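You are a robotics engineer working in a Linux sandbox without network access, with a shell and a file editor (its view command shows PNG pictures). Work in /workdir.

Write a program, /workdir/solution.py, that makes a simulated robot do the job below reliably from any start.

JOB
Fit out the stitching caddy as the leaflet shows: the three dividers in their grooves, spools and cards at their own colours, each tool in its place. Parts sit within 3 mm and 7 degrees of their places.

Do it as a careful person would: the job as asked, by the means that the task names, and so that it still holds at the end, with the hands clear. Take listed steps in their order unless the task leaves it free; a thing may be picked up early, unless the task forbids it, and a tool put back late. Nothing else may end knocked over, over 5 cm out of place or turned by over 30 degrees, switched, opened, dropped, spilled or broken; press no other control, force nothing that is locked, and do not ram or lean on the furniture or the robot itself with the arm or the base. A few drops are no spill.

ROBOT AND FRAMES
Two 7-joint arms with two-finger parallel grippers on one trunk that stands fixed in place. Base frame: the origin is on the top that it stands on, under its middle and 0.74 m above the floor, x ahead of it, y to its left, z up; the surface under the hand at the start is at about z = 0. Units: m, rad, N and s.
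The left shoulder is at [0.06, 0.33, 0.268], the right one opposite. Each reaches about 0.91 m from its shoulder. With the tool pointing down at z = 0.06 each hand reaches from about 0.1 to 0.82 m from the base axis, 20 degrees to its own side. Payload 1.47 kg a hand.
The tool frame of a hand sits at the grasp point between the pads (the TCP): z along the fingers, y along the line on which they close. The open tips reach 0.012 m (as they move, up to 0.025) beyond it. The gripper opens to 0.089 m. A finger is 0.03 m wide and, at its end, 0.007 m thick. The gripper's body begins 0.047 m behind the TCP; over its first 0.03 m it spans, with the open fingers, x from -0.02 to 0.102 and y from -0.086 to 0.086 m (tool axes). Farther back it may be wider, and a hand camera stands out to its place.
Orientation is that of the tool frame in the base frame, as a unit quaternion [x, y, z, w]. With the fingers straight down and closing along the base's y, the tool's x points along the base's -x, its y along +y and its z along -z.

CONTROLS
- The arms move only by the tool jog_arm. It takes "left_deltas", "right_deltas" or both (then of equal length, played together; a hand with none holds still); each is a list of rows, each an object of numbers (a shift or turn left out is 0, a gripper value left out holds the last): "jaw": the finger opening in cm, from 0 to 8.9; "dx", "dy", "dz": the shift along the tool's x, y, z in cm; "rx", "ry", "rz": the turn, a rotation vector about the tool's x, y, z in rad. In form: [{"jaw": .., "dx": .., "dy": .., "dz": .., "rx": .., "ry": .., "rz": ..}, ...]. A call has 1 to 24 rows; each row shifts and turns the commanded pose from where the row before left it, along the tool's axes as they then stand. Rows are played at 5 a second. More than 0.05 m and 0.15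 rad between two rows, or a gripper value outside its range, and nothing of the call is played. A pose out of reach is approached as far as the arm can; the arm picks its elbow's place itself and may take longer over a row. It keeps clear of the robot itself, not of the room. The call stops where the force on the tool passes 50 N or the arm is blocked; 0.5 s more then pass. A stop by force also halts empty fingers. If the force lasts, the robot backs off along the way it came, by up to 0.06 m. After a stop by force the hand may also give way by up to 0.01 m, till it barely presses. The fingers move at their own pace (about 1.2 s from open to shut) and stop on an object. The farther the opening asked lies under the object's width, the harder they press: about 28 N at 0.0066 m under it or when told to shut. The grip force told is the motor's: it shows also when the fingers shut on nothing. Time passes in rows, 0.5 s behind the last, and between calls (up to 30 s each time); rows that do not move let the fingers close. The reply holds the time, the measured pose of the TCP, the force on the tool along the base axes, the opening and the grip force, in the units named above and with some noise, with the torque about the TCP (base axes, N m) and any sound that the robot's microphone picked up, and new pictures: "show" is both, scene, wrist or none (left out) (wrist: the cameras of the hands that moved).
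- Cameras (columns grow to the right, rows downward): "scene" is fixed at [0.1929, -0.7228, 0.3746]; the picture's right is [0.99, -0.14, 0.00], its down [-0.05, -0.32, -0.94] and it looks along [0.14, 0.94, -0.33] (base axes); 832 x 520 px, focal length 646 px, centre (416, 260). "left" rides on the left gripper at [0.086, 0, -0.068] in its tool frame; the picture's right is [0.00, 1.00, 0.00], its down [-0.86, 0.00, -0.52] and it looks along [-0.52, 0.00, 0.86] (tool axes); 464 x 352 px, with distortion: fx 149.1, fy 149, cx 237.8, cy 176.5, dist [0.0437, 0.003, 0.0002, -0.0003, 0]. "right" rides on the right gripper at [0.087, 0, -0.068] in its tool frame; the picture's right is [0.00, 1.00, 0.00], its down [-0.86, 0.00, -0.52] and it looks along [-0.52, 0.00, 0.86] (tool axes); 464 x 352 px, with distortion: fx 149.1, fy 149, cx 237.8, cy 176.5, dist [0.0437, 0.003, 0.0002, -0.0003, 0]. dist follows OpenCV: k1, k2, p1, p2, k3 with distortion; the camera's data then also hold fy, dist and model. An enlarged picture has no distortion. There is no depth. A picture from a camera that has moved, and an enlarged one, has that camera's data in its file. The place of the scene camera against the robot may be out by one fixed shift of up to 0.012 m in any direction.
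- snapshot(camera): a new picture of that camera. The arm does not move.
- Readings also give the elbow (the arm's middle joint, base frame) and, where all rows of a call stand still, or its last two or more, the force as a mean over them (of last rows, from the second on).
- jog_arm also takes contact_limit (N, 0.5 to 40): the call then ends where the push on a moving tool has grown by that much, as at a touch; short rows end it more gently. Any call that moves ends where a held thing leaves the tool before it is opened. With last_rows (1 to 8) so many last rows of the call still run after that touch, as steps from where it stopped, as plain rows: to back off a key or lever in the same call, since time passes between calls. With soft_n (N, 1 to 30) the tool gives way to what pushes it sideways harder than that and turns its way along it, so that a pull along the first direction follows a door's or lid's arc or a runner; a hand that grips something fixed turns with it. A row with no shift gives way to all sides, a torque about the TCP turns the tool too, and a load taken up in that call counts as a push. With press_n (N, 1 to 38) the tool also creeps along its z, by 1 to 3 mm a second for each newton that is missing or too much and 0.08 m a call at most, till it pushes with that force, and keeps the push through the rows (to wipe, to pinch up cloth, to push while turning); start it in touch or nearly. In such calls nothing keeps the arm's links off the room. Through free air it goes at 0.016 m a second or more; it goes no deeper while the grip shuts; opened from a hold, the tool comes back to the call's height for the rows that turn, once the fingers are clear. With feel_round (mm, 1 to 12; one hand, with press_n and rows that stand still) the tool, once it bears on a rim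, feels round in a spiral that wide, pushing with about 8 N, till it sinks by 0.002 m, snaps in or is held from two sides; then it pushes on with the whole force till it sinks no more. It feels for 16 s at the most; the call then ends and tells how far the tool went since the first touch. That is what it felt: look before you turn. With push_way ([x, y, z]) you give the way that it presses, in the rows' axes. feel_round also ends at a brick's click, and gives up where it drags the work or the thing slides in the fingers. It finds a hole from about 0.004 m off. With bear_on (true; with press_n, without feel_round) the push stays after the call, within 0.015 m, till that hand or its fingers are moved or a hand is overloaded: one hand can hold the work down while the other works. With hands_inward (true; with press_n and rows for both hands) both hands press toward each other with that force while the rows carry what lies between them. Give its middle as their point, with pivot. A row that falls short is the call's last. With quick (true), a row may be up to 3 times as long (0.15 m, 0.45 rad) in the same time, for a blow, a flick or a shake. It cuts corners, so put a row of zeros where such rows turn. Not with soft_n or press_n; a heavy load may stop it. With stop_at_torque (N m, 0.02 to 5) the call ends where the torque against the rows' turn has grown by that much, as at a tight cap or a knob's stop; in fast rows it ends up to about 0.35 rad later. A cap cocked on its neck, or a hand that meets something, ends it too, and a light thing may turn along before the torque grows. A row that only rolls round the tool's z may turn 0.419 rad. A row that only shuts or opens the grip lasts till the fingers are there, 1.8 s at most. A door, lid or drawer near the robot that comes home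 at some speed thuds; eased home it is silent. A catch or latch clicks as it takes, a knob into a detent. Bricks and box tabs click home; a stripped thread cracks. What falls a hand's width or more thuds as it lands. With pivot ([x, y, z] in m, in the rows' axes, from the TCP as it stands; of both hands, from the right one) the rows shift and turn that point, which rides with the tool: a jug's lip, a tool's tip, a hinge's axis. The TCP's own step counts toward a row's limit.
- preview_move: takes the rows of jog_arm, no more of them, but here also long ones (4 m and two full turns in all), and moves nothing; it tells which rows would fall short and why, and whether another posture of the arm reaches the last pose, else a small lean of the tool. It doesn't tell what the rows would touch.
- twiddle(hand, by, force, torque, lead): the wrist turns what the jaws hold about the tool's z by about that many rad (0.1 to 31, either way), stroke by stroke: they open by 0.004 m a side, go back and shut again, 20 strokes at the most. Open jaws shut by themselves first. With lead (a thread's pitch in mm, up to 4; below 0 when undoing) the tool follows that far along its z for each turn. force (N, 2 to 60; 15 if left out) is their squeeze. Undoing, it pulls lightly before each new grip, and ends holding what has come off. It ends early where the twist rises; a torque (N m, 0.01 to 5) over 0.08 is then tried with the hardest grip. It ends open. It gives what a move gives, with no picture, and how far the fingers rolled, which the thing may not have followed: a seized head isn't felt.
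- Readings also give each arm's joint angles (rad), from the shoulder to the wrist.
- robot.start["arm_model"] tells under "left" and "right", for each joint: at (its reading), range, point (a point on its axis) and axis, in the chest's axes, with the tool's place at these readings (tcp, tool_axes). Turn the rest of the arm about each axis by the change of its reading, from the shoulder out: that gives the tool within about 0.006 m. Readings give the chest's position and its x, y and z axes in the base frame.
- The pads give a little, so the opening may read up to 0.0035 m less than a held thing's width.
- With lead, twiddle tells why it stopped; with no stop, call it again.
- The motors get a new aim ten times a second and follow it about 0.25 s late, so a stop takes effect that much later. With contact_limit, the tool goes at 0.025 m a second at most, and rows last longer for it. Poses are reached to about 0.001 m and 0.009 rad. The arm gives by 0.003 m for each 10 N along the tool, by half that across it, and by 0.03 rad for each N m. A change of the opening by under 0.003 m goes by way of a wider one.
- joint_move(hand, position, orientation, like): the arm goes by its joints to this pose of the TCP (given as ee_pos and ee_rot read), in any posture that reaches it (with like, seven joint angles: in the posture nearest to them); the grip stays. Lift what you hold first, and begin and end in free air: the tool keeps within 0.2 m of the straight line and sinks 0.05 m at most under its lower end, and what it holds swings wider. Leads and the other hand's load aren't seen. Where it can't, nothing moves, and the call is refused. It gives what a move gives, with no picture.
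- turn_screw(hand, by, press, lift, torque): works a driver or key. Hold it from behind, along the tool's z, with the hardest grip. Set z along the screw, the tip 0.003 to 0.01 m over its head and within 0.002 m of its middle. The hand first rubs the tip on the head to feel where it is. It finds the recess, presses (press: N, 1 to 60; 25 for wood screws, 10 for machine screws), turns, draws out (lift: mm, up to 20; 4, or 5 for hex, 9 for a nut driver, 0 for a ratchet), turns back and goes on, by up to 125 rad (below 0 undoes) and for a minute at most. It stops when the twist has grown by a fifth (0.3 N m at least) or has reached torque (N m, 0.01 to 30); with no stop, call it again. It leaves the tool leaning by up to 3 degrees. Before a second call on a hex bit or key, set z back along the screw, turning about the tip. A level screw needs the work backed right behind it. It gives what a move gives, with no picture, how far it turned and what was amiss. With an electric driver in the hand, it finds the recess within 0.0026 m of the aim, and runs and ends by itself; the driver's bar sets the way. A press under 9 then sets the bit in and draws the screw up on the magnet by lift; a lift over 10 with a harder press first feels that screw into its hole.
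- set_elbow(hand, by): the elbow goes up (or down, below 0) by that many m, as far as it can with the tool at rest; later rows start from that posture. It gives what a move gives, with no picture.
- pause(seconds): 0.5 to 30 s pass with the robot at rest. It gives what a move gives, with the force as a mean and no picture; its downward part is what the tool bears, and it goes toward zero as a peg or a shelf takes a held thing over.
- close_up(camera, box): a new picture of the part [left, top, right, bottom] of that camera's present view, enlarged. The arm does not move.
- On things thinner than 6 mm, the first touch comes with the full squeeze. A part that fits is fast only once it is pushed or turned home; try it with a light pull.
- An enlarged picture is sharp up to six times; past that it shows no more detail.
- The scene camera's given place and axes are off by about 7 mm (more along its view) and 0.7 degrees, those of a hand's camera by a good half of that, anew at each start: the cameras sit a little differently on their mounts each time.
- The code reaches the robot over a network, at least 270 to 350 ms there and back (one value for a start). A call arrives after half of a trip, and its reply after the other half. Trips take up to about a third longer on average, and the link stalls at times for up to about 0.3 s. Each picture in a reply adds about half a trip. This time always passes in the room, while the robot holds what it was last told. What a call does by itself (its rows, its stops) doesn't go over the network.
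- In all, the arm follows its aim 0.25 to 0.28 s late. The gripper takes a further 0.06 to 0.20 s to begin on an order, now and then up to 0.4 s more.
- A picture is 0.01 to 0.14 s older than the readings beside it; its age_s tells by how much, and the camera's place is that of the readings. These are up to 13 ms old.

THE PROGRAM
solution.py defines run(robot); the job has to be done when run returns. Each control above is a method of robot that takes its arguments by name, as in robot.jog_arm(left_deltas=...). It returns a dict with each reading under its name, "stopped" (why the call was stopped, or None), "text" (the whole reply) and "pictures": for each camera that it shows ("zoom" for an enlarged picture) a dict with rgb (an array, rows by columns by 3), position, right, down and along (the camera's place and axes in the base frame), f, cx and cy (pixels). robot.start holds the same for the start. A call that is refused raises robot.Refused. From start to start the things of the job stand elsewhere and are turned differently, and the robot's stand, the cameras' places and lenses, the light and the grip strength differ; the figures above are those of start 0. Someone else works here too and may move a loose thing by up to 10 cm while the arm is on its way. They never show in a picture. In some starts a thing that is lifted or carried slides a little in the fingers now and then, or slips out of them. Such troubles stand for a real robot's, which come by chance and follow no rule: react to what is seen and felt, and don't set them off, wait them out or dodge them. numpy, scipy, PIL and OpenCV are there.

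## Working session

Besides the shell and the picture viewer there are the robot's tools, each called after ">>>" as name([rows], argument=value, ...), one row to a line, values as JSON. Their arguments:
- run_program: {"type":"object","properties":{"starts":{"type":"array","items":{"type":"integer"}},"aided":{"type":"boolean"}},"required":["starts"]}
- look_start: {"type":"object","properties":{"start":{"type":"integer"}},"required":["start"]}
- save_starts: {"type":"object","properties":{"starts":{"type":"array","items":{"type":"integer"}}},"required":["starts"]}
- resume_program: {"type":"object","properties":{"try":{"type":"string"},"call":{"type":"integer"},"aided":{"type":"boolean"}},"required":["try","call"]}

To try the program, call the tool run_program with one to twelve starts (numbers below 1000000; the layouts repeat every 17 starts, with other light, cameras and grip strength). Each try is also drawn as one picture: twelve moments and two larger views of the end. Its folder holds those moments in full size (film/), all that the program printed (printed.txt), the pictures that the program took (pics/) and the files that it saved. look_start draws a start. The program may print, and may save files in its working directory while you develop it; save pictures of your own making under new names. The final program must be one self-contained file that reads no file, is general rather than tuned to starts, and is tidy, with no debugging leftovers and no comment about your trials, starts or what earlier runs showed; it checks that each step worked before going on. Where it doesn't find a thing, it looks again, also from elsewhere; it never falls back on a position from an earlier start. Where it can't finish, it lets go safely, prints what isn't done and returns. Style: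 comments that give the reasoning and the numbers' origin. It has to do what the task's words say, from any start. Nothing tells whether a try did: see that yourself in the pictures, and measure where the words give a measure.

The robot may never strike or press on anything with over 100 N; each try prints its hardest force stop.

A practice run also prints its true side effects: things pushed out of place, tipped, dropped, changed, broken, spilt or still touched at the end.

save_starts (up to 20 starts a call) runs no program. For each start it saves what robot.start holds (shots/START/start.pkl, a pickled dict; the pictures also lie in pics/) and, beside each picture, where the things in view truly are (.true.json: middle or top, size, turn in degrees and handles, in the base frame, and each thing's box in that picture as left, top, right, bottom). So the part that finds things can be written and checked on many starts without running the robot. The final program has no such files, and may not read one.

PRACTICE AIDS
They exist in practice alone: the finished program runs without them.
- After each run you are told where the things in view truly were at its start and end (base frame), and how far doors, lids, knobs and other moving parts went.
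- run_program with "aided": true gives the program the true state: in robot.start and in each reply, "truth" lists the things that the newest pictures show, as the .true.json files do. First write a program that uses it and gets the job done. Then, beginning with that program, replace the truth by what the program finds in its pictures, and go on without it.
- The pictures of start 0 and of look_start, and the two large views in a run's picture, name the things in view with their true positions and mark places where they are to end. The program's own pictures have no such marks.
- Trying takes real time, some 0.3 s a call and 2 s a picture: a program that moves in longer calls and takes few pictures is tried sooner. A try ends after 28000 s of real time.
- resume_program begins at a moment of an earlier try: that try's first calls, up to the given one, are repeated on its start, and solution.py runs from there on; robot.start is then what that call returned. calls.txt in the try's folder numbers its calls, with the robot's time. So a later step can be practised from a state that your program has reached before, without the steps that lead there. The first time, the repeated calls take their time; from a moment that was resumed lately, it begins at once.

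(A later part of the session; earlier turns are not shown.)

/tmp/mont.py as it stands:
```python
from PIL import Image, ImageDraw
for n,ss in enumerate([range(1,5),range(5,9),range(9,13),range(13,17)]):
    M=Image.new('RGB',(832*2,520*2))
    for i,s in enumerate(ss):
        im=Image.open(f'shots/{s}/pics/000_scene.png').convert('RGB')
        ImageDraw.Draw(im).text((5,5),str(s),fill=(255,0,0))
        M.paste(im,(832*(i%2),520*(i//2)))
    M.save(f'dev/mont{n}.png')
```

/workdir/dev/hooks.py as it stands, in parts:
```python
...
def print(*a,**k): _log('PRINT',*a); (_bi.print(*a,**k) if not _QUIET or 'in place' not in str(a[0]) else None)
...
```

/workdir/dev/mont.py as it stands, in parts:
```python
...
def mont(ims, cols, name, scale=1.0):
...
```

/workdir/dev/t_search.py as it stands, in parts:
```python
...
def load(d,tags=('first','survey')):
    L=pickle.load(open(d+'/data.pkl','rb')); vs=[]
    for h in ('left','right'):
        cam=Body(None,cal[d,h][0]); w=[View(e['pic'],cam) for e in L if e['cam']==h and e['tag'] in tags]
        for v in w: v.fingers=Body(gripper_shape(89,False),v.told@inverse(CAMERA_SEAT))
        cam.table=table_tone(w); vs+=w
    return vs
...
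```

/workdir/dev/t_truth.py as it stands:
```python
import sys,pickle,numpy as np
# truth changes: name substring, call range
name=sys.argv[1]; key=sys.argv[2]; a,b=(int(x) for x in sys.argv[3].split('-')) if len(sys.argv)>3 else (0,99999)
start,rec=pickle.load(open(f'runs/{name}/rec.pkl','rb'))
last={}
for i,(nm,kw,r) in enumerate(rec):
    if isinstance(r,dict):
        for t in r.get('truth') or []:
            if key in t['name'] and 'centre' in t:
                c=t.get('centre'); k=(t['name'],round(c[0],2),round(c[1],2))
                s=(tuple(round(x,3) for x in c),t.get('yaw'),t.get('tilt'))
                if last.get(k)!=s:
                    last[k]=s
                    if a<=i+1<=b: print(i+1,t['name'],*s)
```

```bash
cd /workdir && for s in 0 1 5; do echo "## $s"; grep -B14 "Traceback" runs/016_start$s/log.txt | cut -c1-300; done; echo; grep -A60 "pincushion: it does not sit" runs/016_start9/log.txt | grep "search\|PRINT" | cut -c1-260 | head
```

```text
## 0
[257] joi l 0  t 468.3 [369.3, 145.0, 259.4] F [-0.4, -0.2, -0.2] o 40.9 0.1 q7 0.0  
[259] jog l 10  t 471.5 [251.0, 202.2, 179.2] F [-0.2, -0.6, 0.4] o 40.9 0.0 q7 -1.107  
[260] jog l 1  t 473.3 [250.5, 202.1, 179.6] F [0.4, 0.0, -0.3] o 88.9 0.0 q7 -1.105  
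[266] jog l 10  t 478.4 [257.6, 212.1, 199.3] F [0.2, -0.6, 0.6] o 88.9 0.1 q7 -0.07  
[272] jog l 10  t 483.6 [263.5, 220.5, 179.6] F [-0.6, 0.5, 0.3] o 88.9 0.0 q7 0.995  
[276]   search green spool 12 [(0.69, 0.96, [169.0, 189.0, 20.0], 0), (0.69, 0.95, [168.0, 189.0, 20.0], 0), (0.69, 0.95, [168.0, 189.0, 20.0], 0), (0.68, 0.95, [169.0, 189.0, 20.0], 0)] cpu 154
[277] jog l 2  t 494.9 [264.4, 220.6, 219.6] F [0.5, -0.2, -1.0] o 88.9 0.2 q7 0.993  
[278] joi l 0  t 497.3 [250.9, 598.3, 330.1] F [0.9, -0.8, -0.3] o 88.9 0.1 q7 0.009  
[279] joi r 0  t 501.0 [154.8, 15.6, 259.9] F [0.1, -0.5, 0.7] o 12.8 0.0 q7 -0.014  
[280] preview right hand would fall short: row 2 (row 2: the arm would meet the other arm; short by 0.014 m and 0.087 rad; no clear posture reaches the last pose from here; it does with the tool turned by [0.262, 0.017, 0.0] rad about the base 
[281] preview right hand would fall short: row 1 (row 1: the arm would meet the other arm; short by 0.042 m and 0.017 rad; no clear posture reaches the last pose from here; it does with the tool turned by [0.227, 0.14, 0.0] rad about the base a
[282] preview right hand would fall short: row 2 (row 2: the arm would meet the other arm; short by 0.098 m and 0.681 rad; no clear posture reaches the last pose from here; it does with the tool turned by [0.506, 0.157, 0.0] rad about the base 
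[283] preview right hand would fall short: row 1 (row 1: the arm would meet the other arm; short by 0.084 m and 0.297 rad; no clear posture reaches the last pose from here; it does with the tool turned by [-0.209, 0.489, 0.0] rad about the base
[284] preview right hand would fall short: row 1 (row 1: the arm would meet the other arm; short by 0.032 m and 0.105 rad; no clear posture reaches the last pose from here; it does with the tool turned by [0.384, 0.367, 0.0] rad about the base 
[284] Traceback (most recent call last):
## 1
[715] jog l 4  t 2015.8 [207.0, 225.6, 73.7] F [-0.2, -0.6, -0.2] o 40.4 0.1 q7 0.122  
[716]   fit#66 yellow spool q=0.85 col=0.80 moved [0.1, 0.3, 0.0] rot [0.0, -0.0, -0.0]
[717] jog l 8 {'contact_limit': 3} t 2019.0 [204.4, 223.5, 53.1] F [-1.0, -0.4, -0.5] o 40.4 0.0 q7 0.264  
[718] jog l 1  t 2020.0 [206.6, 225.1, 74.9] F [1.0, -0.5, 0.1] o 40.4 0.1 q7 0.232  
[718] PRINT yellow spool: the fingers did not get hold of it
[719] jog l 2  t 2021.3 [207.5, 223.8, 136.3] F [0.8, 0.1, 0.4] o 40.4 0.0 q7 0.246  
[720] jog l 3  t 2022.7 [206.9, 223.8, 217.6] F [0.6, -0.4, 0.2] o 40.4 0.1 q7 0.265  
[721] joi l 0  t 2026.5 [252.0, 599.3, 329.4] F [0.0, 0.3, -0.1] o 40.4 0.1 q7 -0.002  
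[722] joi r 0  t 2030.2 [156.4, 16.2, 259.3] F [-0.6, -0.4, 0.7] o 88.9 0.1 q7 0.009  
[723] preview right hand would fall short: row 2 (row 2: the arm would meet the other arm; short by 0.081 m and 0.454 rad; no clear posture reaches the last pose from here; it does with the tool turned by [0.262, 0.0, 0.0] rad about the base ax
[724] preview right hand would fall short: row 1 (row 1: the arm would meet the other arm; short by 0.043 m and 0.0 rad; no clear posture reaches the last pose from here)
[725] preview right hand would fall short: row 1, 2 (row 1: the arm would meet the other arm; short by 0.015 m and 0.087 rad; no clear posture reaches the last pose from here)
[726] preview right hand would fall short: row 1 (row 1: the arm would meet the other arm; short by 0.094 m and 0.262 rad; no clear posture reaches the last pose from here)
[727] preview right hand would fall short: row 1 (row 1: the arm would meet the other arm; short by 0.085 m and 0.244 rad; no clear posture reaches the last pose from here)
[727] Traceback (most recent call last):
## 5
[713] jog l 1  t 1319.7 [422.7, 35.9, 200.1] F [-0.2, 0.3, 0.9] o 88.9 0.1 q7 1.279  
[714] joi l 0  t 1322.1 [334.4, 95.0, 259.7] F [-0.3, -1.2, -0.2] o 88.9 0.0 q7 0.003  
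[716] jog l 10  t 1325.2 [409.2, 18.2, 179.3] F [0.4, 0.4, -0.2] o 88.9 0.0 q7 -1.281  
[719] jog l 10  t 1328.7 [422.8, 22.1, 198.9] F [-0.3, 0.2, 0.1] o 88.9 0.0 q7 -0.005  
[722] jog l 10  t 1332.2 [422.9, 34.8, 179.3] F [-1.0, -1.0, -0.2] o 88.9 0.0 q7 1.278  
[723]   search thimble 3 [(0.13, 0.59, [414.0, 28.0, 11.0], 0), (0.08, 0.29, [413.0, 30.0, 16.0], 11), (0.07, 0.32, [414.0, 28.0, 10.0], 160), (0.06, 0.22, [412.0, 30.0, 10.0], 25)] cpu 529
[724] jog l 1  t 1340.2 [422.1, 33.6, 217.7] F [0.3, 0.3, -0.6] o 88.9 0.0 q7 1.281  
[725] joi l 0  t 1343.4 [253.0, 599.0, 330.1] F [-0.5, 0.7, 0.4] o 88.9 0.0 q7 0.003  
[726] joi r 0  t 1346.9 [157.6, 17.9, 259.9] F [-0.1, 1.2, 0.5] o 10.0 0.1 q7 0.005  
[727] preview right hand would fall short: row 2 (row 2: the arm would meet the other arm; short by 0.102 m and 0.454 rad; no clear posture reaches the last pose from here)
[728] preview right hand would fall short: row 1 (row 1: the arm would meet the other arm; short by 0.149 m and 0.105 rad; no clear posture reaches the last pose from here)
[729] preview right hand would fall short: row 1, 2 (row 1: the arm would meet the other arm; short by 0.039 m and 0.244 rad; no clear posture reaches the last pose from here)
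[730] preview right hand would fall short: row 1 (row 1: the arm would meet the other arm; short by 0.158 m and 0.524 rad; no clear posture reaches the last pose from here)
[731] preview right hand would fall short: row 1 (row 1: the arm would meet the other arm; short by 0.109 m and 0.175 rad; no clear posture reaches the last pose from here)
[731] Traceback (most recent call last):

[711] PRINT pincushion: it does not sit in its place
[732]   search caddy 12 [(0.01, 0.09, [193.0, 13.0, 20.0], 0), (0.01, 0.11, [212.0, -15.0, 20.0], 0)] cpu 487
[755]   search caddy 16 [] cpu 488
[777]   search caddy 16 [(0.17, 0.8, [221.0, 28.0, 20.0], 0), (0.02, 0.13, [487.0, -1.0, 20.0], 0)] cpu 494
[788]   search caddy 3 [] cpu 495
[811]   search caddy 16 [(0.17, 0.82, [221.0, 28.0, 20.0], 0), (0.03, 0.18, [481.0, -8.0, 20.0], 0), (0.02, 0.15, [463.0, -44.0, 20.0], 0)] cpu 503
[822]   search caddy 3 [] cpu 503
[822] PRINT pincushion: the caddy is nowhere to be seen
[842]   search caddy 12 [(0.01, 0.11, [200.0, -23.0, 20.0], 0), (0.01, 0.08, [194.0, 7.0, 20.0], 0)] cpu 510
[865]   search caddy 16 [(0.01, 0.13, [226.0, 1.0, 20.0], 0)] cpu 513
```

```bash
cd /workdir && cat dev/t_plan2.py; cat dev/mont.py; cat dev/replay.py | head -40; ls dev shots | head -80
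```

```text
from lib import *
r=Run(sys.argv[1]); job=r.job(0); sc=job.scene
for h in sc.hands.values(): h.reaches=lambda w:True
sc.get_ready=lambda *a:None
def show(part):
    t=time.time()
    try:
        p,f=job.choose(part); k=p.start@p.grip.tool
        print(part.name,p.hand.side,f.__name__,round(p.cost,1),(k[:3,3]*1e3).round(),k[:3,2].round(2),(p.place[:3,3]*1e3).round(),p.place[:3,2].round(2),p.grip.gap,round(p.grip.cost,2),f'{time.time()-t:.1f}s')
    except Setback as e: print(part.name,e,f'{time.time()-t:.1f}s')
for part in sc.parts:
    if part.lost: print(part.name,'lost'); continue
    if len(sys.argv)>2:
        if part.name.split()[0] in('green','yellow','red','orange','purple','pink'): continue
        P=part.pose
        for tilt in (90,180)[:1+(part.name=='thimble')]:
            part.pose=upright(0.17,-0.02,1.)@part.resting(math.radians(tilt)); show(part)
        part.pose=P
    else: show(part)
    part.seated=True; sc.update_seated()
import numpy as np, cv2
def mont(ims, cols, name, scale=1.0):
    h=max(i.shape[0] for i in ims); w=max(i.shape[1] for i in ims)
    rows=(len(ims)+cols-1)//cols
    M=np.zeros((rows*h,cols*w,3),np.uint8)
    for k,i in enumerate(ims):
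        M[k//cols*h:k//cols*h+i.shape[0],k%cols*w:k%cols*w+i.shape[1]]=i
    if scale!=1: M=cv2.resize(M,None,fx=scale,fy=scale,interpolation=cv2.INTER_AREA if scale<1 else cv2.INTER_CUBIC)
    cv2.imwrite(name,M[:,:,::-1])
# replays a recorded run against the present solution.py (offline), writing hooks' files to /tmp/replay/<run>
import sys,os,pickle,cv2,shutil
run=sys.argv[1]; st,rec=pickle.load(open(f'/workdir/runs/{run}/rec.pkl','rb'))
src=open(sys.argv[2] if len(sys.argv)>2 else '/workdir/solution.py').read()
os.makedirs(f'/tmp/replay/{run}',exist_ok=True); os.chdir(f'/tmp/replay/{run}')
class R:
    class Refused(Exception): pass
    start=st; i=0
    def __getattr__(s,name):
        def call(**kw):
            n,_,r=rec[R.i]; R.i+=1
            assert n==name,(R.i,n,name)
            if isinstance(r,tuple): raise R.Refused(r[1])
            return {**r,'pictures':{k:{**p,'rgb':cv2.imdecode(p['rgb'],1)} for k,p in r['pictures'].items()}}
        return call
g={'__name__':'sol'}; exec(compile(src,'solution.py','exec'),g); g['run'](R())
shutil.copy('fits.pkl',f'/workdir/runs/{run}/fits.pkl')
dev:
S.pkl
a.png
b.png
ba1.py
base0.py
build.sh
c.png
caddy.pkl
caddy2.pkl
cal.pkl
cal1.py
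cal2.py
collect.py
colours.pkl
d.png
ed.py
exp_entry.py
exp_lat.py
exp_near.py
fitdims.py
hooks.py
lib.py
m2.py
m3.py
m4.py
m5.py
m_caddy.py
m_caddy2.py
mont.py
mont0.png
mont1.png
mont2.png
mont3.png
mount0.pkl
ov.py
replay.py
solution_010.py
src_015
stat1.py
stat2.py
stat3.py
stat4.py
sumlog.py
t2.py
t3.py
t4.py
t_held.py
t_lat.py
t_mom.py
t_plan.py
t_plan2.py
t_resid.py
t_sc.py
t_search.py
t_shape.py
t_trim.py
t_truth.py
truth.pkl
v1.py
v2.py

shots:
0
1
10
11
12
13
14
15
16
2
3
4
5
6
7
8
9
```

```bash
cd /workdir && for r in 016_start12 016_start1; do python3 dev/t_plan2.py $r 2>&1 | cut -c1-200; done
```

```text
short divider left set_in 0.9 [430. 112.  39.] [-0.  0. -1.] [318.  96.  47.] [ 0.  0. -1.] 0.011 0.0 2.5s
short divider left set_in 1.3 [430. -54.  39.] [-0.  0. -1.] [313.  20.  47.] [ 0.  0. -1.] 0.011 0.0 0.7s
blue spool right set_in 1.8 [198. 180.  54.] [ 0. -0. -1.] [283. 119.  62.] [ 0.  0. -1.] 0.011 0.0 2.3s
green spool right set_in 1.6 [372. 216.  53.] [ 0.08  0.29 -0.96] [285. 150.  61.] [ 0.02  0.3  -0.96] 0.011 0.0 2.2s
yellow spool right set_in 2.4 [147.  72.  53.] [-0.15 -0.26 -0.96] [355. 120.  61.] [-0.02 -0.3  -0.96] 0.011 0.0 1.9s
red spool left set_in 1.6 [350. 286.  54.] [ 0. -0. -1.] [357. 151.  62.] [ 0.  0. -1.] 0.011 0.0 1.6s
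teal card right set_in 0.1 [ 331. -158.   61.] [-0.  0. -1.] [274. -35.  69.] [ 0.  0. -1.] 0.011 0.0 0.1s
orange card right set_in 0.1 [ 330. -203.   61.] [-0. -0. -1.] [276.   1.  69.] [ 0.  0. -1.] 0.011 0.0 0.1s
purple card right set_in 0.0 [ 259. -157.   61.] [ 0.  0. -1.] [346. -39.  69.] [ 0.  0. -1.] 0.011 0.0 0.1s
pink card right set_in 0.1 [ 259. -203.   61.] [-0.  0. -1.] [348.  -3.  69.] [ 0.  0. -1.] 0.011 0.0 0.1s
thimble right set_in 2.3 [ 419. -280.   30.] [ 0. -0. -1.] [350.  38.  58.] [ 0.  0. -1.] 0.011 0.0 1.8s
needle case left set_in 3.9 [ 97. -43.  69.] [-0.5   0.14 -0.85] [356.  65.  77.] [-0.24  0.47 -0.85] 0.011 0.0 2.2s
pincushion right set_in 4.5 [113. 232.  44.] [ 0.  0. -1.] [279.  60.  52.] [ 0.  0. -1.] 0.011 0.0 3.1s
handle divider right set_in 2.9 [476.  29.  81.] [-0.  0. -1.] [315.  58.  89.] [ 0.  0. -1.] 0.011 0.0 0.5s
short divider left set_in 0.9 [429. 114.  39.] [-0.  0. -1.] [271.  60.  47.] [ 0.  0. -1.] 0.011 0.0 2.3s
short divider left set_in 1.3 [429. -52.  39.] [-0.  0. -1.] [244. -11.  47.] [ 0.  0. -1.] 0.011 0.0 0.5s
blue spool left set_in 1.8 [298. 203.  54.] [ 0.  0. -1.] [244.  92.  62.] [ 0.  0. -1.] 0.011 0.0 1.8s
green spool left set_in 3.2 [126. 221.  51.] [-0.37  0.37 -0.85] [254. 118.  59.] [ 0.18  0.49 -0.85] 0.011 0.0 1.8s
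yellow spool right set_in 2.1 [210. 222.  53.] [-0.26  0.15 -0.96] [314.  72.  61.] [-0.1  -0.28 -0.96] 0.011 0.0 2.1s
red spool left set_in 1.7 [279. 323.  53.] [-0.26  0.15 -0.96] [323.  96.  61.] [ 0.1   0.28 -0.96] 0.011 0.0 2.1s
teal card left set_in 0.6 [ 330. -156.   61.] [ 0. -0. -1.] [190. -52.  69.] [ 0.  0. -1.] 0.011 0.0 0.3s
orange card left set_in 0.5 [ 330. -202.   61.] [ 0. -0. -1.] [203. -18.  69.] [ 0.  0. -1.] 0.011 0.0 0.1s
purple card left set_in 0.1 [ 258. -156.   61.] [-0.  0. -1.] [258. -77.  69.] [ 0.  0. -1.] 0.011 0.0 0.2s
pink card left set_in 0.2 [ 258. -202.   61.] [ 0.  0. -1.] [270. -44.  69.] [ 0.  0. -1.] 0.011 0.0 0.1s
thimble right set_in 2.4 [ 262. -254.   30.] [-0.  0. -1.] [285.  -5.  58.] [ 0.  0. -1.] 0.011 0.0 1.8s
needle case left set_in 4.0 [  90. -104.   69.] [-0.45  0.26 -0.85] [305.  24.  77.] [-0.49  0.18 -0.85] 0.011 0.0 2.3s
pincushion right set_down 6.7 [33. 90. 38.] [-0.35 -0.35 -0.87] [ 444. -223.   43.] [-0.25  0.43 -0.87] 0.011 0.0 12.1s
handle divider left set_in 2.4 [475.  30.  81.] [ 0.  0. -1.] [257.  24.  89.] [ 0.  0. -1.] 0.011 0.0 0.4s
```

```bash
cd /workdir && python3 - <<'E'
import json,glob,collections
for s in range(17):
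    T={}
    for f in glob.glob(f'shots/{s}/**/*.true.json',recursive=True):
        d=json.load(open(f)); d=d if isinstance(d,list) else d.get('things',d)
        for t in d:
            if not any(k in t['name'] for k in('spool','floss','divider','thimble','needle','pincushion','card rack')): T[t['name'],tuple(t.get('centre',()))]=t
    print(s,'; '.join(f"{n[:14]} {c} {t.get('size')} {t.get('yaw')} {t.get('tilt')}" for (n,c),t in T.items() if s<2 or 'leaf' in n or 'stand' in n or 'caddy' in n)[:900 if s<2 else 330])
E
```

```text
0 stitching cadd (0.317, 0.055, 0.021) [0.24, 0.15, 0.041] -84.0 0; caddy leaflet (0.629, 0.011, 0.133) [0.42, 0.193, 0.265] -89.0 0
1 stitching cadd (0.258, 0.024, 0.021) [0.24, 0.15, 0.041] -111.0 0; caddy leaflet (0.609, 0.032, 0.133) [0.42, 0.193, 0.265] -87.0 0
2 stitching cadd (0.287, 0.026, 0.021) [0.24, 0.15, 0.041] -95.0 0; caddy leaflet (0.611, -0.015, 0.133) [0.42, 0.193, 0.265] -90.0 0
3 stitching cadd (0.305, 0.03, 0.021) [0.24, 0.15, 0.041] -90.0 0; caddy leaflet (0.613, 0.008, 0.133) [0.42, 0.193, 0.265] -91.0 0
4 stitching cadd (0.297, 0.031, 0.021) [0.24, 0.15, 0.041] -75.0 0; caddy leaflet (0.616, 0.082, 0.133) [0.42, 0.193, 0.265] -87.0 0
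5 stitching cadd (0.271, 0.338, 0.021) [0.24, 0.15, 0.041] -83.0 0
6 stitching cadd (0.256, 0.372, 0.021) [0.24, 0.15, 0.041] -86.0 0
7 stitching cadd (0.268, 0.29, 0.021) [0.24, 0.15, 0.041] -83.0 0
8 stitching cadd (0.319, 0.044, 0.021) [0.24, 0.15, 0.041] -88.0 0; caddy leaflet (0.602, 0.062, 0.133) [0.42, 0.193, 0.265] -90.0 0
9 stitching cadd (0.221, 0.028, 0.021) [0.24, 0.15, 0.041] 165.0 0; caddy leaflet (0.607, 0.034, 0.133) [0.42, 0.193, 0.265] -89.0 0
10 stitching cadd (0.323, 0.001, 0.021) [0.24, 0.15, 0.041] -91.0 0; caddy leaflet (0.602, 0.031, 0.133) [0.42, 0.193, 0.265] -88.0 0
11 stitching cadd (0.29, -0.009, 0.021) [0.24, 0.15, 0.041] -98.0 0
12 stitching cadd (0.316, 0.058, 0.021) [0.24, 0.15, 0.041] -93.0 0; caddy leaflet (0.603, -0.067, 0.133) [0.42, 0.193, 0.265] -91.0 0
13 stitching cadd (0.319, 0.005, 0.021) [0.24, 0.15, 0.041] -86.0 0
14 stitching cadd (0.325, 0.01, 0.021) [0.24, 0.15, 0.041] -85.0 0; caddy leaflet (0.629, 0.03, 0.133) [0.42, 0.193, 0.265] -90.0 0
15 stitching cadd (0.279, 0.199, 0.021) [0.24, 0.15, 0.041] -94.0 0
16 stitching cadd (0.272, 0.017, 0.021) [0.24, 0.15, 0.041] -97.0 0; caddy leaflet (0.618, 0.043, 0.133) [0.42, 0.193, 0.265] -92.0 0
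```

View /workdir/start0/pics/000_scene.png

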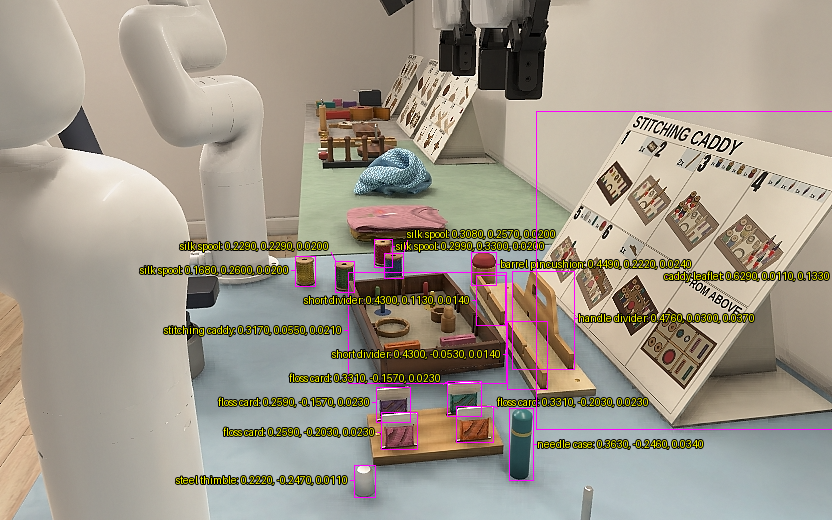

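```bash
cd /workdir && python3 - <<'E'
import sys; sys.path.insert(0,'dev')
import cv2
from mont import mont
L=[('016_start2',57),('016_start2',58),('016_start5',23),('016_start5',25),('016_start12',115),('016_start5',56)]
ims=[cv2.imread(f'runs/{d}/ov/{i:03d}.jpg')[:,:,::-1] for d,i in L]
mont(ims,3,'dev/a.png',0.9)
E
python3 dev/t_truth.py 016_start2 "floss card" 1355-1432; sed -n '/^\[13[5-9]\]/p;/^\[14[0-9]\]/p' runs/016_start5/log.txt | cut -c1-170;  sed -n '/^\[29[0-2][0-9]\]/p' runs/016_start12/log.txt | cut -c1-170 | grep -v truth | tail -32
```

```text
1355 floss card (0.244, -0.066, 0.038) -94.0 0
1356 floss card (0.244, -0.066, 0.031) -94.0 0
1426 floss card (0.331, -0.203, 0.023) -90.0 1
1427 floss card (0.332, -0.203, 0.036) -90.0 1
1428 floss card (0.332, -0.203, 0.089) -90.0 0
1429 floss card (0.247, -0.03, 0.089) -94.0 0
1430 floss card (0.247, -0.031, 0.089) -94.0 0
1431 floss card (0.247, -0.03, 0.042) -94.0 0
[135]   truth-belief silk spool [2.1, -0.5, -0.4] 0 0
[135]   fit#18 caddy q=0.77 col=0.26 moved [0.0, -0.2, 0.0] rot [-0.0, 0.0, 0.0]
[135]   fit#19 blue spool q=0.77 col=0.20 moved [0.3, 0.2, 0.6] rot [0.0, -0.1, 0.0]
[135]   fit#20 trial q=0.79 col=0.19 moved [0.6, 0.2, 1.0] rot [0.0, -0.0, 0.0]
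[135]   miss [-0.68, 0.42, 40.75] in hand [0.3, -0.2, 53.0] rot [0.0, 0.1, -0.0]
[136] jog l 6 {'contact_limit': 4} t 282.6 [227.0, 392.1, 101.0] F [-0.2, 0.0, -0.4] o 29.8 27.6 q7 -0.513  
[137]   truth-belief silk spool [1.6, 0.6, 1.0] 0 1
[137]   fit#21 caddy q=0.80 col=0.28 moved [-0.2, 0.2, -0.0] rot [0.0, -0.0, 0.0]
[137]   fit#22 blue spool q=0.74 col=0.21 moved [0.2, 0.0, 0.2] rot [0.0, 0.0, 0.0]
[137]   fit#23 trial q=0.75 col=0.20 moved [0.3, -0.0, 0.4] rot [-0.1, 0.3, -0.0]
[137]   miss [-0.01, -0.31, 40.69] in hand [0.5, -0.2, 52.8] rot [0.0, 0.0, -0.0]
[137]   lined [-0.01, -0.31, 40.69]
[138] jog l 20 {'contact_limit': 3} t 293.0 [227.0, 392.1, 100.9] F [-0.9, 0.0, 0.0] o 29.8 27.5 q7 -0.511  
[139] jog l 22 {'contact_limit': 4} t 298.2 [227.0, 392.1, 100.9] F [0.0, -0.5, -0.2] o 29.8 28.3 q7 -0.511  
[140] jog l 24 {'press_n': 3} t 299.4 [227.4, 393.2, 98.5] F [0.1, 0.1, 0.2] o 29.8 27.4 q7 -0.515  
[141] jog l 18 {'contact_limit': 3} t 303.8 [227.5, 393.3, 98.7] F [0.0, -1.0, -0.4] o 29.8 28.0 q7 -0.515  
[142] jog l 21 {'contact_limit': 4} t 308.8 [227.5, 393.3, 98.7] F [0.1, -0.8, 1.1] o 29.8 28.1 q7 -0.515  
[143] jog l 24 {'press_n': 3} t 310.0 [229.3, 394.8, 96.6] F [0.2, -0.7, 0.3] o 29.8 28.1 q7 -0.532  
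[144] jog l 16 {'contact_limit': 3} t 314.0 [229.2, 394.7, 96.5] F [0.5, -0.7, -0.3] o 29.8 27.9 q7 -0.532  
[145] jog l 20 {'contact_limit': 4} t 318.8 [229.2, 394.7, 96.5] F [-0.3, -0.7, 0.1] o 29.8 27.7 q7 -0.532  
[146] jog l 24 {'press_n': 3} t 320.2 [229.8, 396.3, 93.5] F [-0.1, -0.1, -0.1] o 29.8 27.7 q7 -0.538  
[147] jog l 13 {'contact_limit': 3} t 323.6 [229.8, 397.2, 93.5] F [-0.1, 0.4, 0.0] o 29.8 27.3 q7 -0.541  
[148] jog l 19 {'contact_limit': 4} t 328.2 [229.8, 397.2, 93.5] F [-0.2, 0.4, 0.1] o 29.8 28.1 q7 -0.541  
[149]   truth-belief silk spool [1.1, 0.7, 0.1] 0 1
[149]   fit#24 caddy q=0.76 col=0.24 moved [0.2, 0.1, -0.0] rot [0.0, 0.0, 0.0]
[149]   fit#25 trial q=0.19 col=0.02 moved [4.9, 2.5, -0.0] rot [-0.0, 0.0, 0.0]
[2900]   fit#109 handle divider q=0.91 col=0.15 moved [0.0, -0.1, 0.0] rot [0.0, -0.0, -0.0]
[2901] jog l 12 {'contact_limit': 3} t 5941.7 [476.3, 29.6, 82.4] F [0.8, -0.5, 0.7] o 17.0 0.0 q7 -0.949  
[2902] jog l 1  t 5943.4 [476.4, 29.5, 82.7] F [0.4, -0.8, 1.2] o 5.9 26.9 q7 -0.949  
[2903] jog l 6 {'contact_limit': 12} t 5945.4 [476.1, 28.8, 98.5] F [-0.9, 0.4, -0.4] o 5.9 26.9 q7 -0.946  
[2904] jog l 4  t 5947.2 [477.0, 28.1, 171.3] F [0.0, -0.2, -0.1] o 5.9 27.0 q7 -0.942  
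[2905] jog l 9  t 5949.9 [317.4, 56.8, 171.6] F [0.3, -0.3, -1.5] o 5.9 26.9 q7 -0.831  
[2908]   fit#110 caddy q=0.84 col=0.05 moved [-0.1, 0.3, 0.0] rot [0.0, -0.0, -0.0]
[2908]   fit#111 handle divider q=0.88 col=0.43 moved [-0.6, 0.3, -0.4] rot [0.2, 0.3, -0.2]
[2908]   miss [0.46, 2.17, 80.85] in hand [-1.2, -0.3, 82.9] rot [0.2, -0.4, 0.2]
[2909] jog l 18 {'contact_limit': 4} t 5957.1 [314.3, 58.0, 122.4] F [0.7, 0.5, -1.2] o 5.9 27.1 q7 -0.841  
[2912]   fit#112 caddy q=0.77 col=0.08 moved [0.1, -0.0, 0.0] rot [0.0, -0.0, -0.0]
[2912]   fit#113 handle divider q=0.85 col=0.37 moved [0.1, 0.0, -0.3] rot [0.1, 0.4, -0.1]
[2912]   miss [0.49, -1.41, 31.57] in hand [-1.2, -0.3, 83.3] rot [0.3, -0.8, 0.3]
[2913] jog l 1 {'contact_limit': 4} t 5963.3 [315.0, 59.0, 122.8] F [0.8, -0.2, 0.3] o 5.9 26.9 q7 -0.846  
[2914] jog l 1 {'contact_limit': 4} t 5964.5 [315.6, 59.4, 122.6] F [0.6, -0.2, 0.5] o 5.9 27.3 q7 -0.853  
[2915] jog l 1 {'contact_limit': 4} t 5965.6 [314.0, 59.5, 122.9] F [-0.1, -0.2, -1.0] o 5.9 26.7 q7 -0.841  
[2916] jog l 1 {'contact_limit': 4} t 5966.7 [314.1, 59.5, 122.9] F [-0.5, -0.2, -0.5] o 5.9 26.9 q7 -0.841  
[2917] jog l 1 {'contact_limit': 4} t 5967.8 [314.8, 60.4, 122.7] F [0.6, 0.5, -0.6] o 5.9 27.2 q7 -0.85  
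[2918] jog l 1 {'contact_limit': 4} t 5968.9 [315.6, 58.9, 121.2] F [-0.6, 0.8, -0.7] o 5.9 27.6 q7 -0.848  
[2918]   lined [0.1, -0.26, 30.39]
[2919] jog l 6 {'contact_limit': 3} t 5971.0 [315.9, 58.5, 117.4] F [1.6, 1.5, 0.3] o 5.9 27.2 q7 -0.85 STOP stopped in row 6 (left hand): the force  
[2920] jog l 24 {'press_n': 3} t 5976.7 [315.1, 58.5, 99.4] F [1.2, 0.6, 0.1] o 5.9 27.0 q7 -0.843  
[2921] jog l 6 {'contact_limit': 4} t 5978.8 [315.2, 58.0, 94.0] F [1.2, -0.2, -0.7] o 5.9 27.1 q7 -0.833 STOP stopped in row 6 (left hand): the force  
[2922] jog l 24 {'press_n': 3} t 5984.6 [315.0, 58.1, 93.0] F [0.0, 0.2, 4.7] o 5.9 27.8 q7 -0.836  
[2923] jog l 3 {'contact_limit': 4} t 5985.9 [315.2, 58.2, 93.1] F [1.1, -0.2, 1.1] o 5.9 27.2 q7 -0.834 STOP stopped in row 3 (left hand): the force  
[2924] jog l 24 {'press_n': 3} t 5991.6 [314.5, 58.6, 92.9] F [-1.6, 1.6, 5.1] o 5.9 26.9 q7 -0.843  
[2925] jog l 3 {'contact_limit': 4} t 5993.1 [314.2, 58.7, 92.9] F [-0.8, -0.2, 0.8] o 5.9 26.8 q7 -0.838 STOP stopped in row 3 (left hand): the force  
[2926]   fit#114 caddy q=0.82 col=0.05 moved [0.1, -2.3, 0.0] rot [0.0, -0.0, 0.1]
[2926]   fit#115 trial q=1.00 col=0.27 moved [-0.4, -1.6, 0.0] rot [-0.0, 0.0, -0.1]
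[2927] jog l 1  t 5995.7 [314.5, 58.6, 92.9] F [-0.9, 0.8, -0.6] o 12.7 0.1 q7 -0.84  
[2928] jog l 10 {'contact_limit': 4} t 5998.5 [315.2, 59.0, 122.1] F [-1.6, 0.7, -0.2] o 12.7 0.0 q7 -0.846  
[2929] jog l 1  t 5999.6 [314.3, 58.9, 135.1] F [0.6, -0.2, -0.7] o 12.7 0.2 q7 -0.846  
```

View /workdir/dev/a.png

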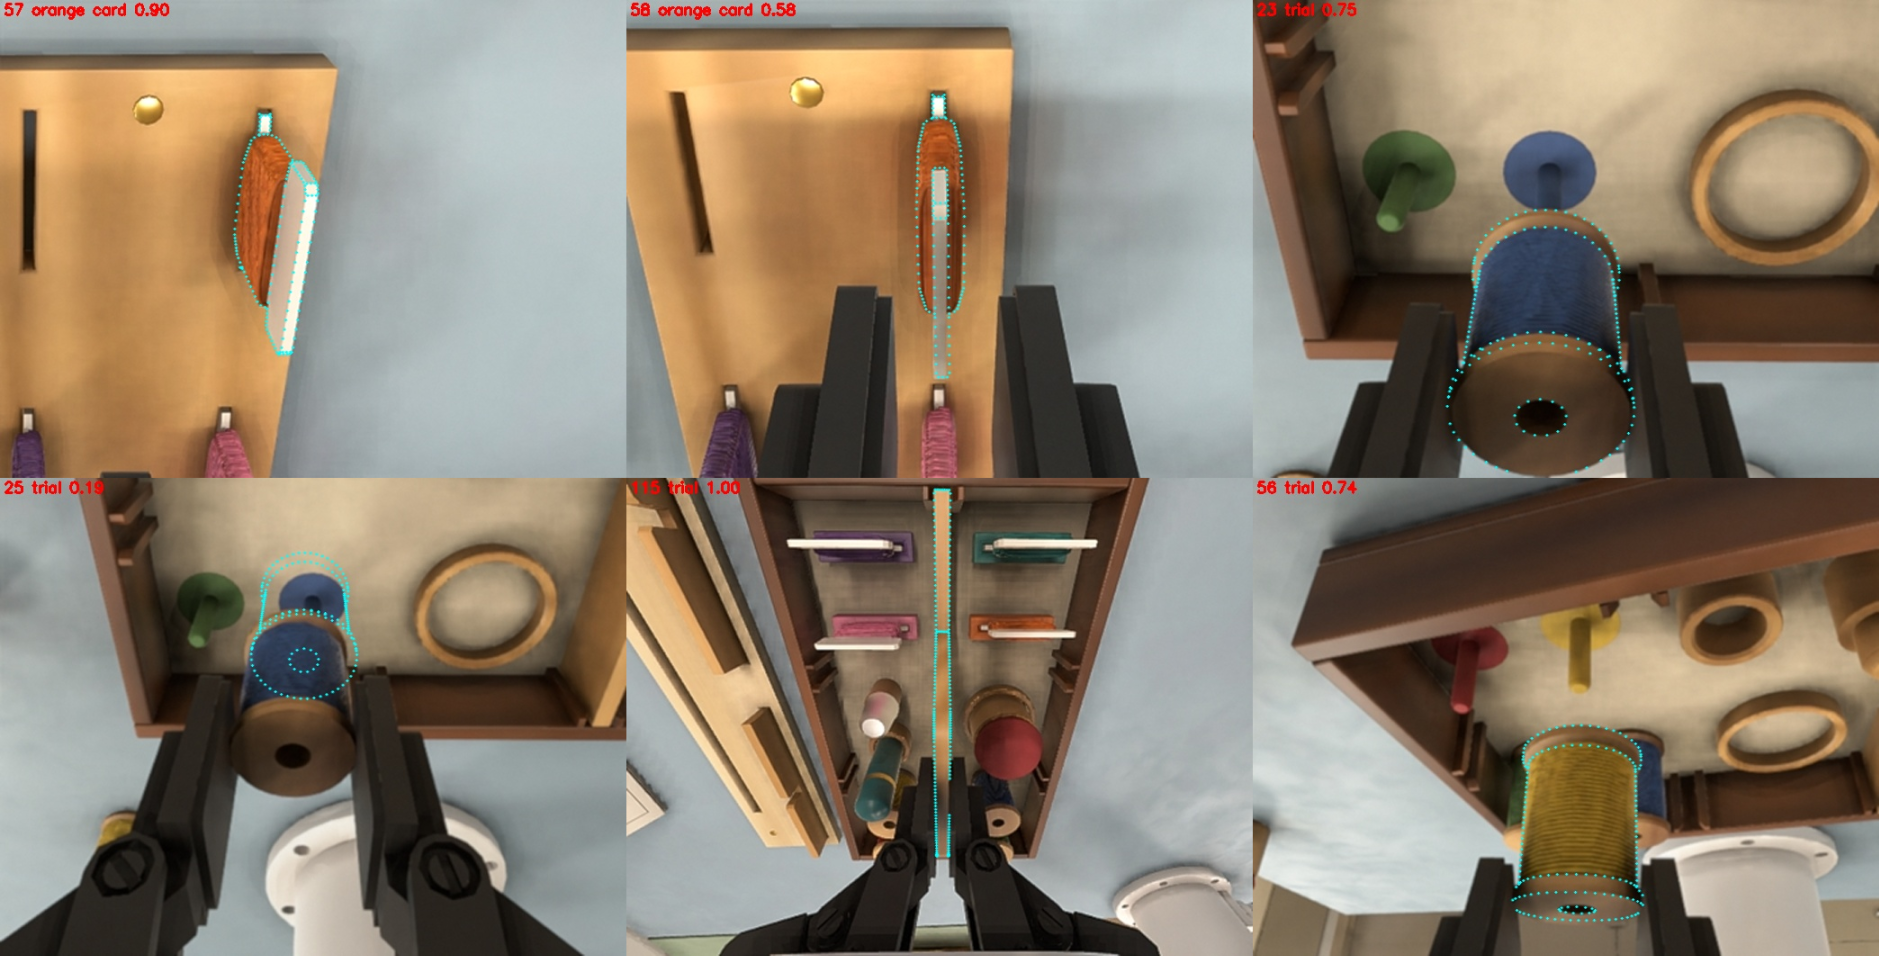

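```bash
cd /workdir && python3 - <<'E'
import pickle
start,rec=pickle.load(open('/workdir/runs/016_start5/rec.pkl','rb'))
for i in list(range(121,140))+list(range(150,179)):
    nm,kw,r=rec[i]
    if nm=='close_up': continue
    if nm=='preview_move': print(i+1,nm,r['text'][:200]); continue
    print(i+1,nm,r['left_ee_pos'],r['left_joint angles'],r['left_elbow'],[l[:260] for l in r['text'].split('\n') if not l.startswith(('left','right','chest','clock'))] if i in(135,137,138,139,175,176,177) else '')
print({k:[j['range'] for j in v['joints']] if 'joints' in v else v for k,v in start['arm_model'].items()})
E
```

```text
122 joint_move [0.3734, 0.5108, 0.2598] [-0.506, -0.384, -0.016, 2.327, -0.003, 1.199, 0.0] [0.0082, 0.2997, 0.5598] 
123 preview_move every row is in reach
124 preview_move every row is in reach
125 jog_arm [0.3738, 0.5093, 0.2596] [-0.504, -0.386, -0.01, 2.33, -0.009, 1.197, 0.009] [0.0082, 0.2997, 0.5598] 
126 jog_arm [0.4197, 0.4794, 0.1343] [-0.415, -0.126, 0.023, 2.471, -0.002, 0.799, -0.134] [0.0747, 0.3372, 0.5654] 
128 jog_arm [0.4069, 0.5297, 0.0774] [-0.466, 0.037, -0.056, 2.489, 0.0, 0.618, -0.262] [0.1134, 0.3599, 0.56] 
130 jog_arm [0.4066, 0.5288, 0.0526] [-0.464, 0.101, -0.056, 2.505, 0.007, 0.536, -0.265] [0.132, 0.3687, 0.5536] 
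131 jog_arm [0.4067, 0.5289, 0.0529] [-0.464, 0.101, -0.056, 2.505, 0.007, 0.536, -0.267] [0.132, 0.3687, 0.5536] 
132 jog_arm [0.4061, 0.5288, 0.0677] [-0.463, 0.058, -0.058, 2.499, 0.002, 0.583, -0.264] [0.1216, 0.3665, 0.5591] 
133 jog_arm [0.405, 0.5283, 0.101] [-0.461, -0.03, -0.061, 2.48, -0.007, 0.689, -0.257] [0.0982, 0.3539, 0.5623] 
134 jog_arm [0.2272, 0.3927, 0.1006] [-0.571, -1.087, 0.318, 3.163, 0.319, 1.072, -0.445] [-0.1319, 0.1878, 0.4491] 
136 jog_arm [0.227, 0.3921, 0.101] [-0.637, -1.115, 0.415, 3.157, 0.417, 1.103, -0.513] [-0.1194, 0.1691, 0.4391] []
138 jog_arm [0.227, 0.3921, 0.1009] [-0.637, -1.117, 0.415, 3.157, 0.417, 1.103, -0.511] [-0.1194, 0.1691, 0.4391] []
139 jog_arm [0.227, 0.3921, 0.1009] [-0.637, -1.117, 0.415, 3.157, 0.417, 1.103, -0.511] [-0.1194, 0.1691, 0.4391] []
140 jog_arm [0.2274, 0.3932, 0.0985] [-0.639, -1.1, 0.417, 3.161, 0.419, 1.086, -0.515] [-0.1176, 0.1713, 0.447] []
152 jog_arm [0.2295, 0.3962, 0.0953] [-0.661, -1.066, 0.438, 3.157, 0.44, 1.054, -0.538] [-0.1126, 0.166, 0.45] 
154 jog_arm [0.2295, 0.3962, 0.0953] [-0.661, -1.066, 0.438, 3.157, 0.44, 1.054, -0.538] [-0.1126, 0.166, 0.45] 
155 jog_arm [0.2295, 0.3962, 0.0953] [-0.661, -1.066, 0.438, 3.157, 0.44, 1.054, -0.538] [-0.1126, 0.166, 0.45] 
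156 jog_arm [0.2295, 0.3962, 0.0953] [-0.661, -1.066, 0.438, 3.157, 0.44, 1.054, -0.538] [-0.1126, 0.166, 0.45] 
157 jog_arm [0.2295, 0.3962, 0.0953] [-0.661, -1.066, 0.438, 3.157, 0.44, 1.054, -0.538] [-0.1126, 0.166, 0.45] 
158 jog_arm [0.2295, 0.3962, 0.0953] [-0.661, -1.066, 0.438, 3.157, 0.44, 1.054, -0.538] [-0.1126, 0.166, 0.45] 
159 jog_arm [0.2295, 0.3962, 0.0953] [-0.661, -1.066, 0.438, 3.157, 0.44, 1.054, -0.538] [-0.1126, 0.166, 0.45] 
160 jog_arm [0.2295, 0.3962, 0.0953] [-0.661, -1.066, 0.438, 3.157, 0.44, 1.054, -0.538] [-0.1126, 0.166, 0.45] 
161 jog_arm [0.2295, 0.3962, 0.0953] [-0.661, -1.066, 0.438, 3.157, 0.44, 1.054, -0.538] [-0.1126, 0.166, 0.45] 
162 jog_arm [0.2299, 0.3973, 0.0937] [-0.665, -1.054, 0.438, 3.159, 0.442, 1.04, -0.541] [-0.1076, 0.169, 0.4535] 
163 jog_arm [0.2299, 0.3972, 0.0938] [-0.665, -1.054, 0.438, 3.159, 0.442, 1.04, -0.541] [-0.1076, 0.169, 0.4535] 
164 jog_arm [0.2298, 0.3972, 0.0938] [-0.665, -1.054, 0.438, 3.159, 0.442, 1.04, -0.541] [-0.1076, 0.169, 0.4535] 
165 jog_arm [0.2311, 0.3982, 0.0914] [-0.667, -1.031, 0.443, 3.159, 0.445, 1.019, -0.543] [-0.1047, 0.171, 0.4589] 
166 jog_arm [0.2312, 0.3983, 0.0915] [-0.667, -1.033, 0.443, 3.159, 0.445, 1.019, -0.543] [-0.1047, 0.171, 0.4589] 
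167 jog_arm [0.2312, 0.3983, 0.0915] [-0.667, -1.033, 0.443, 3.159, 0.445, 1.019, -0.543] [-0.1047, 0.171, 0.4589] 
168 jog_arm [0.2324, 0.4005, 0.0875] [-0.672, -0.998, 0.445, 3.159, 0.449, 0.984, -0.55] [-0.0973, 0.1743, 0.4674] 
169 jog_arm [0.2326, 0.4005, 0.0877] [-0.672, -0.998, 0.445, 3.159, 0.449, 0.984, -0.55] [-0.0973, 0.1743, 0.4674] 
170 jog_arm [0.2326, 0.4005, 0.0877] [-0.672, -0.998, 0.445, 3.159, 0.449, 0.984, -0.55] [-0.0973, 0.1743, 0.4674] 
172 jog_arm [0.2325, 0.4001, 0.0962] [-0.679, -1.031, 0.431, 3.143, 0.431, 1.031, -0.548] [-0.1017, 0.1704, 0.4578] 
174 jog_arm [0.2275, 0.3918, 0.0862] [0.134, -1.171, -0.742, 3.156, -0.745, 1.162, 0.274] [-0.1895, 0.399, 0.4185] 
176 jog_arm [0.2265, 0.3916, 0.0814] [0.169, -1.194, -0.813, 3.159, -0.819, 1.185, 0.314] [-0.1892, 0.4069, 0.4106] []
177 jog_arm [0.227, 0.3917, 0.0608] [0.342, -1.356, -1.152, 3.152, -1.154, 1.351, 0.482] [-0.1882, 0.4703, 0.3509] ["stopped in row 13 (left hand): the force on the tool changed by as much as was asked; the commanded pose now lies on the row's line, as far along as the tool got"]
178 jog_arm [0.226, 0.3917, 0.0607] [0.333, -1.361, -1.15, 3.157, -1.152, 1.353, 0.478] [-0.1934, 0.4701, 0.3483] []
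179 jog_arm [0.225, 0.392, 0.0826] [0.34, -1.428, -1.025, 3.135, -1.023, 1.429, 0.466] [-0.1946, 0.4692, 0.3377] 
{'left': {'at': [-0.72449, -0.43284, 0.24801, 2.08986, 0.10577, 1.47219, 2.63318], 'range': [[-3.05433, 3.05433], [-2.02458, 2.05949], [-3.05433, 3.05433], [-0.05236, 3.15905], [-3.05433, 3.05433], [-1.65806, 3.10669], [-3.05433, 3.05433]], 'point': [[0.06, 0.33, 0.0], [0.06, 0.33, 0.0], [-0.032, 0.2485, 0.266], [0.0111, 0.2695, 0.2874], [0.3193, 0.4322, 0.3308], [0.3193, 0.4322, 0.3308], [0.3858, 0.4691, 0.2339]], 'axis': [[0.0, 0.0, -1.0], [-0.6628, 0.7488, 0.0], [0.3141, 0.278, -0.9078], [-0.4757, 0.8736, 0.103], [-0.8692, -0.4848, 0.0972], [-0.4873, 0.8733, -0.0021], [-0.0022, 0.0012, 1.0]], 'slides': [False, False, False, False, False, False, False], 'tcp': [0.3862, 0.4689, 0.0841], 'tool_axes': [[-1.0, -0.0005, -0.0022], [-0.0005, 1.0, -0.0012], [0.0022, -0.0012, -1.0]]}, 'right': {'at': [0.74334, 0.33161, 0.07994, 1.47044, -0.0267, 1.34041, -2.31692], 'range': [[-3.05433, 3.05433], [-2.02458, 2.05949], [-3.05433, 3.05433], [-0.05236, 3.15905], [-3.05433, 3.05433], [-1.65806, 3.10669], [-3.05433, 3.05433]], 'point': [[0.06, -0.33, 0.0], [0.06, -0.33, 0.0], [0.1302, -0.2654, 0.2771], [0.1638, -0.2289, 0.26], [0.4036, 0.0277, 0.2573], [0.4036, 0.0277, 0.2573], [0.4552, 0.0835, 0.1603]], 'axis': [[0.0, 0.0, 1.0], [-0.6768, 0.7362, 0.0], [0.2397, 0.2204, 0.9455], [-0.7301, 0.6828, 0.026], [0.6607, 0.7152, -0.2282], [-0.7345, 0.6786, -0.0001], [0.0001, 0.0, -1.0]], 'slides': [False, False, False, False, False, False, False], 'tcp': [0.4552, 0.0835, 0.0105], 'tool_axes': [[-1.0, -0.0003, -0.0001], [-0.0004, 1.0, 0.0], [0.0001, 0.0, -1.0]]}}
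```

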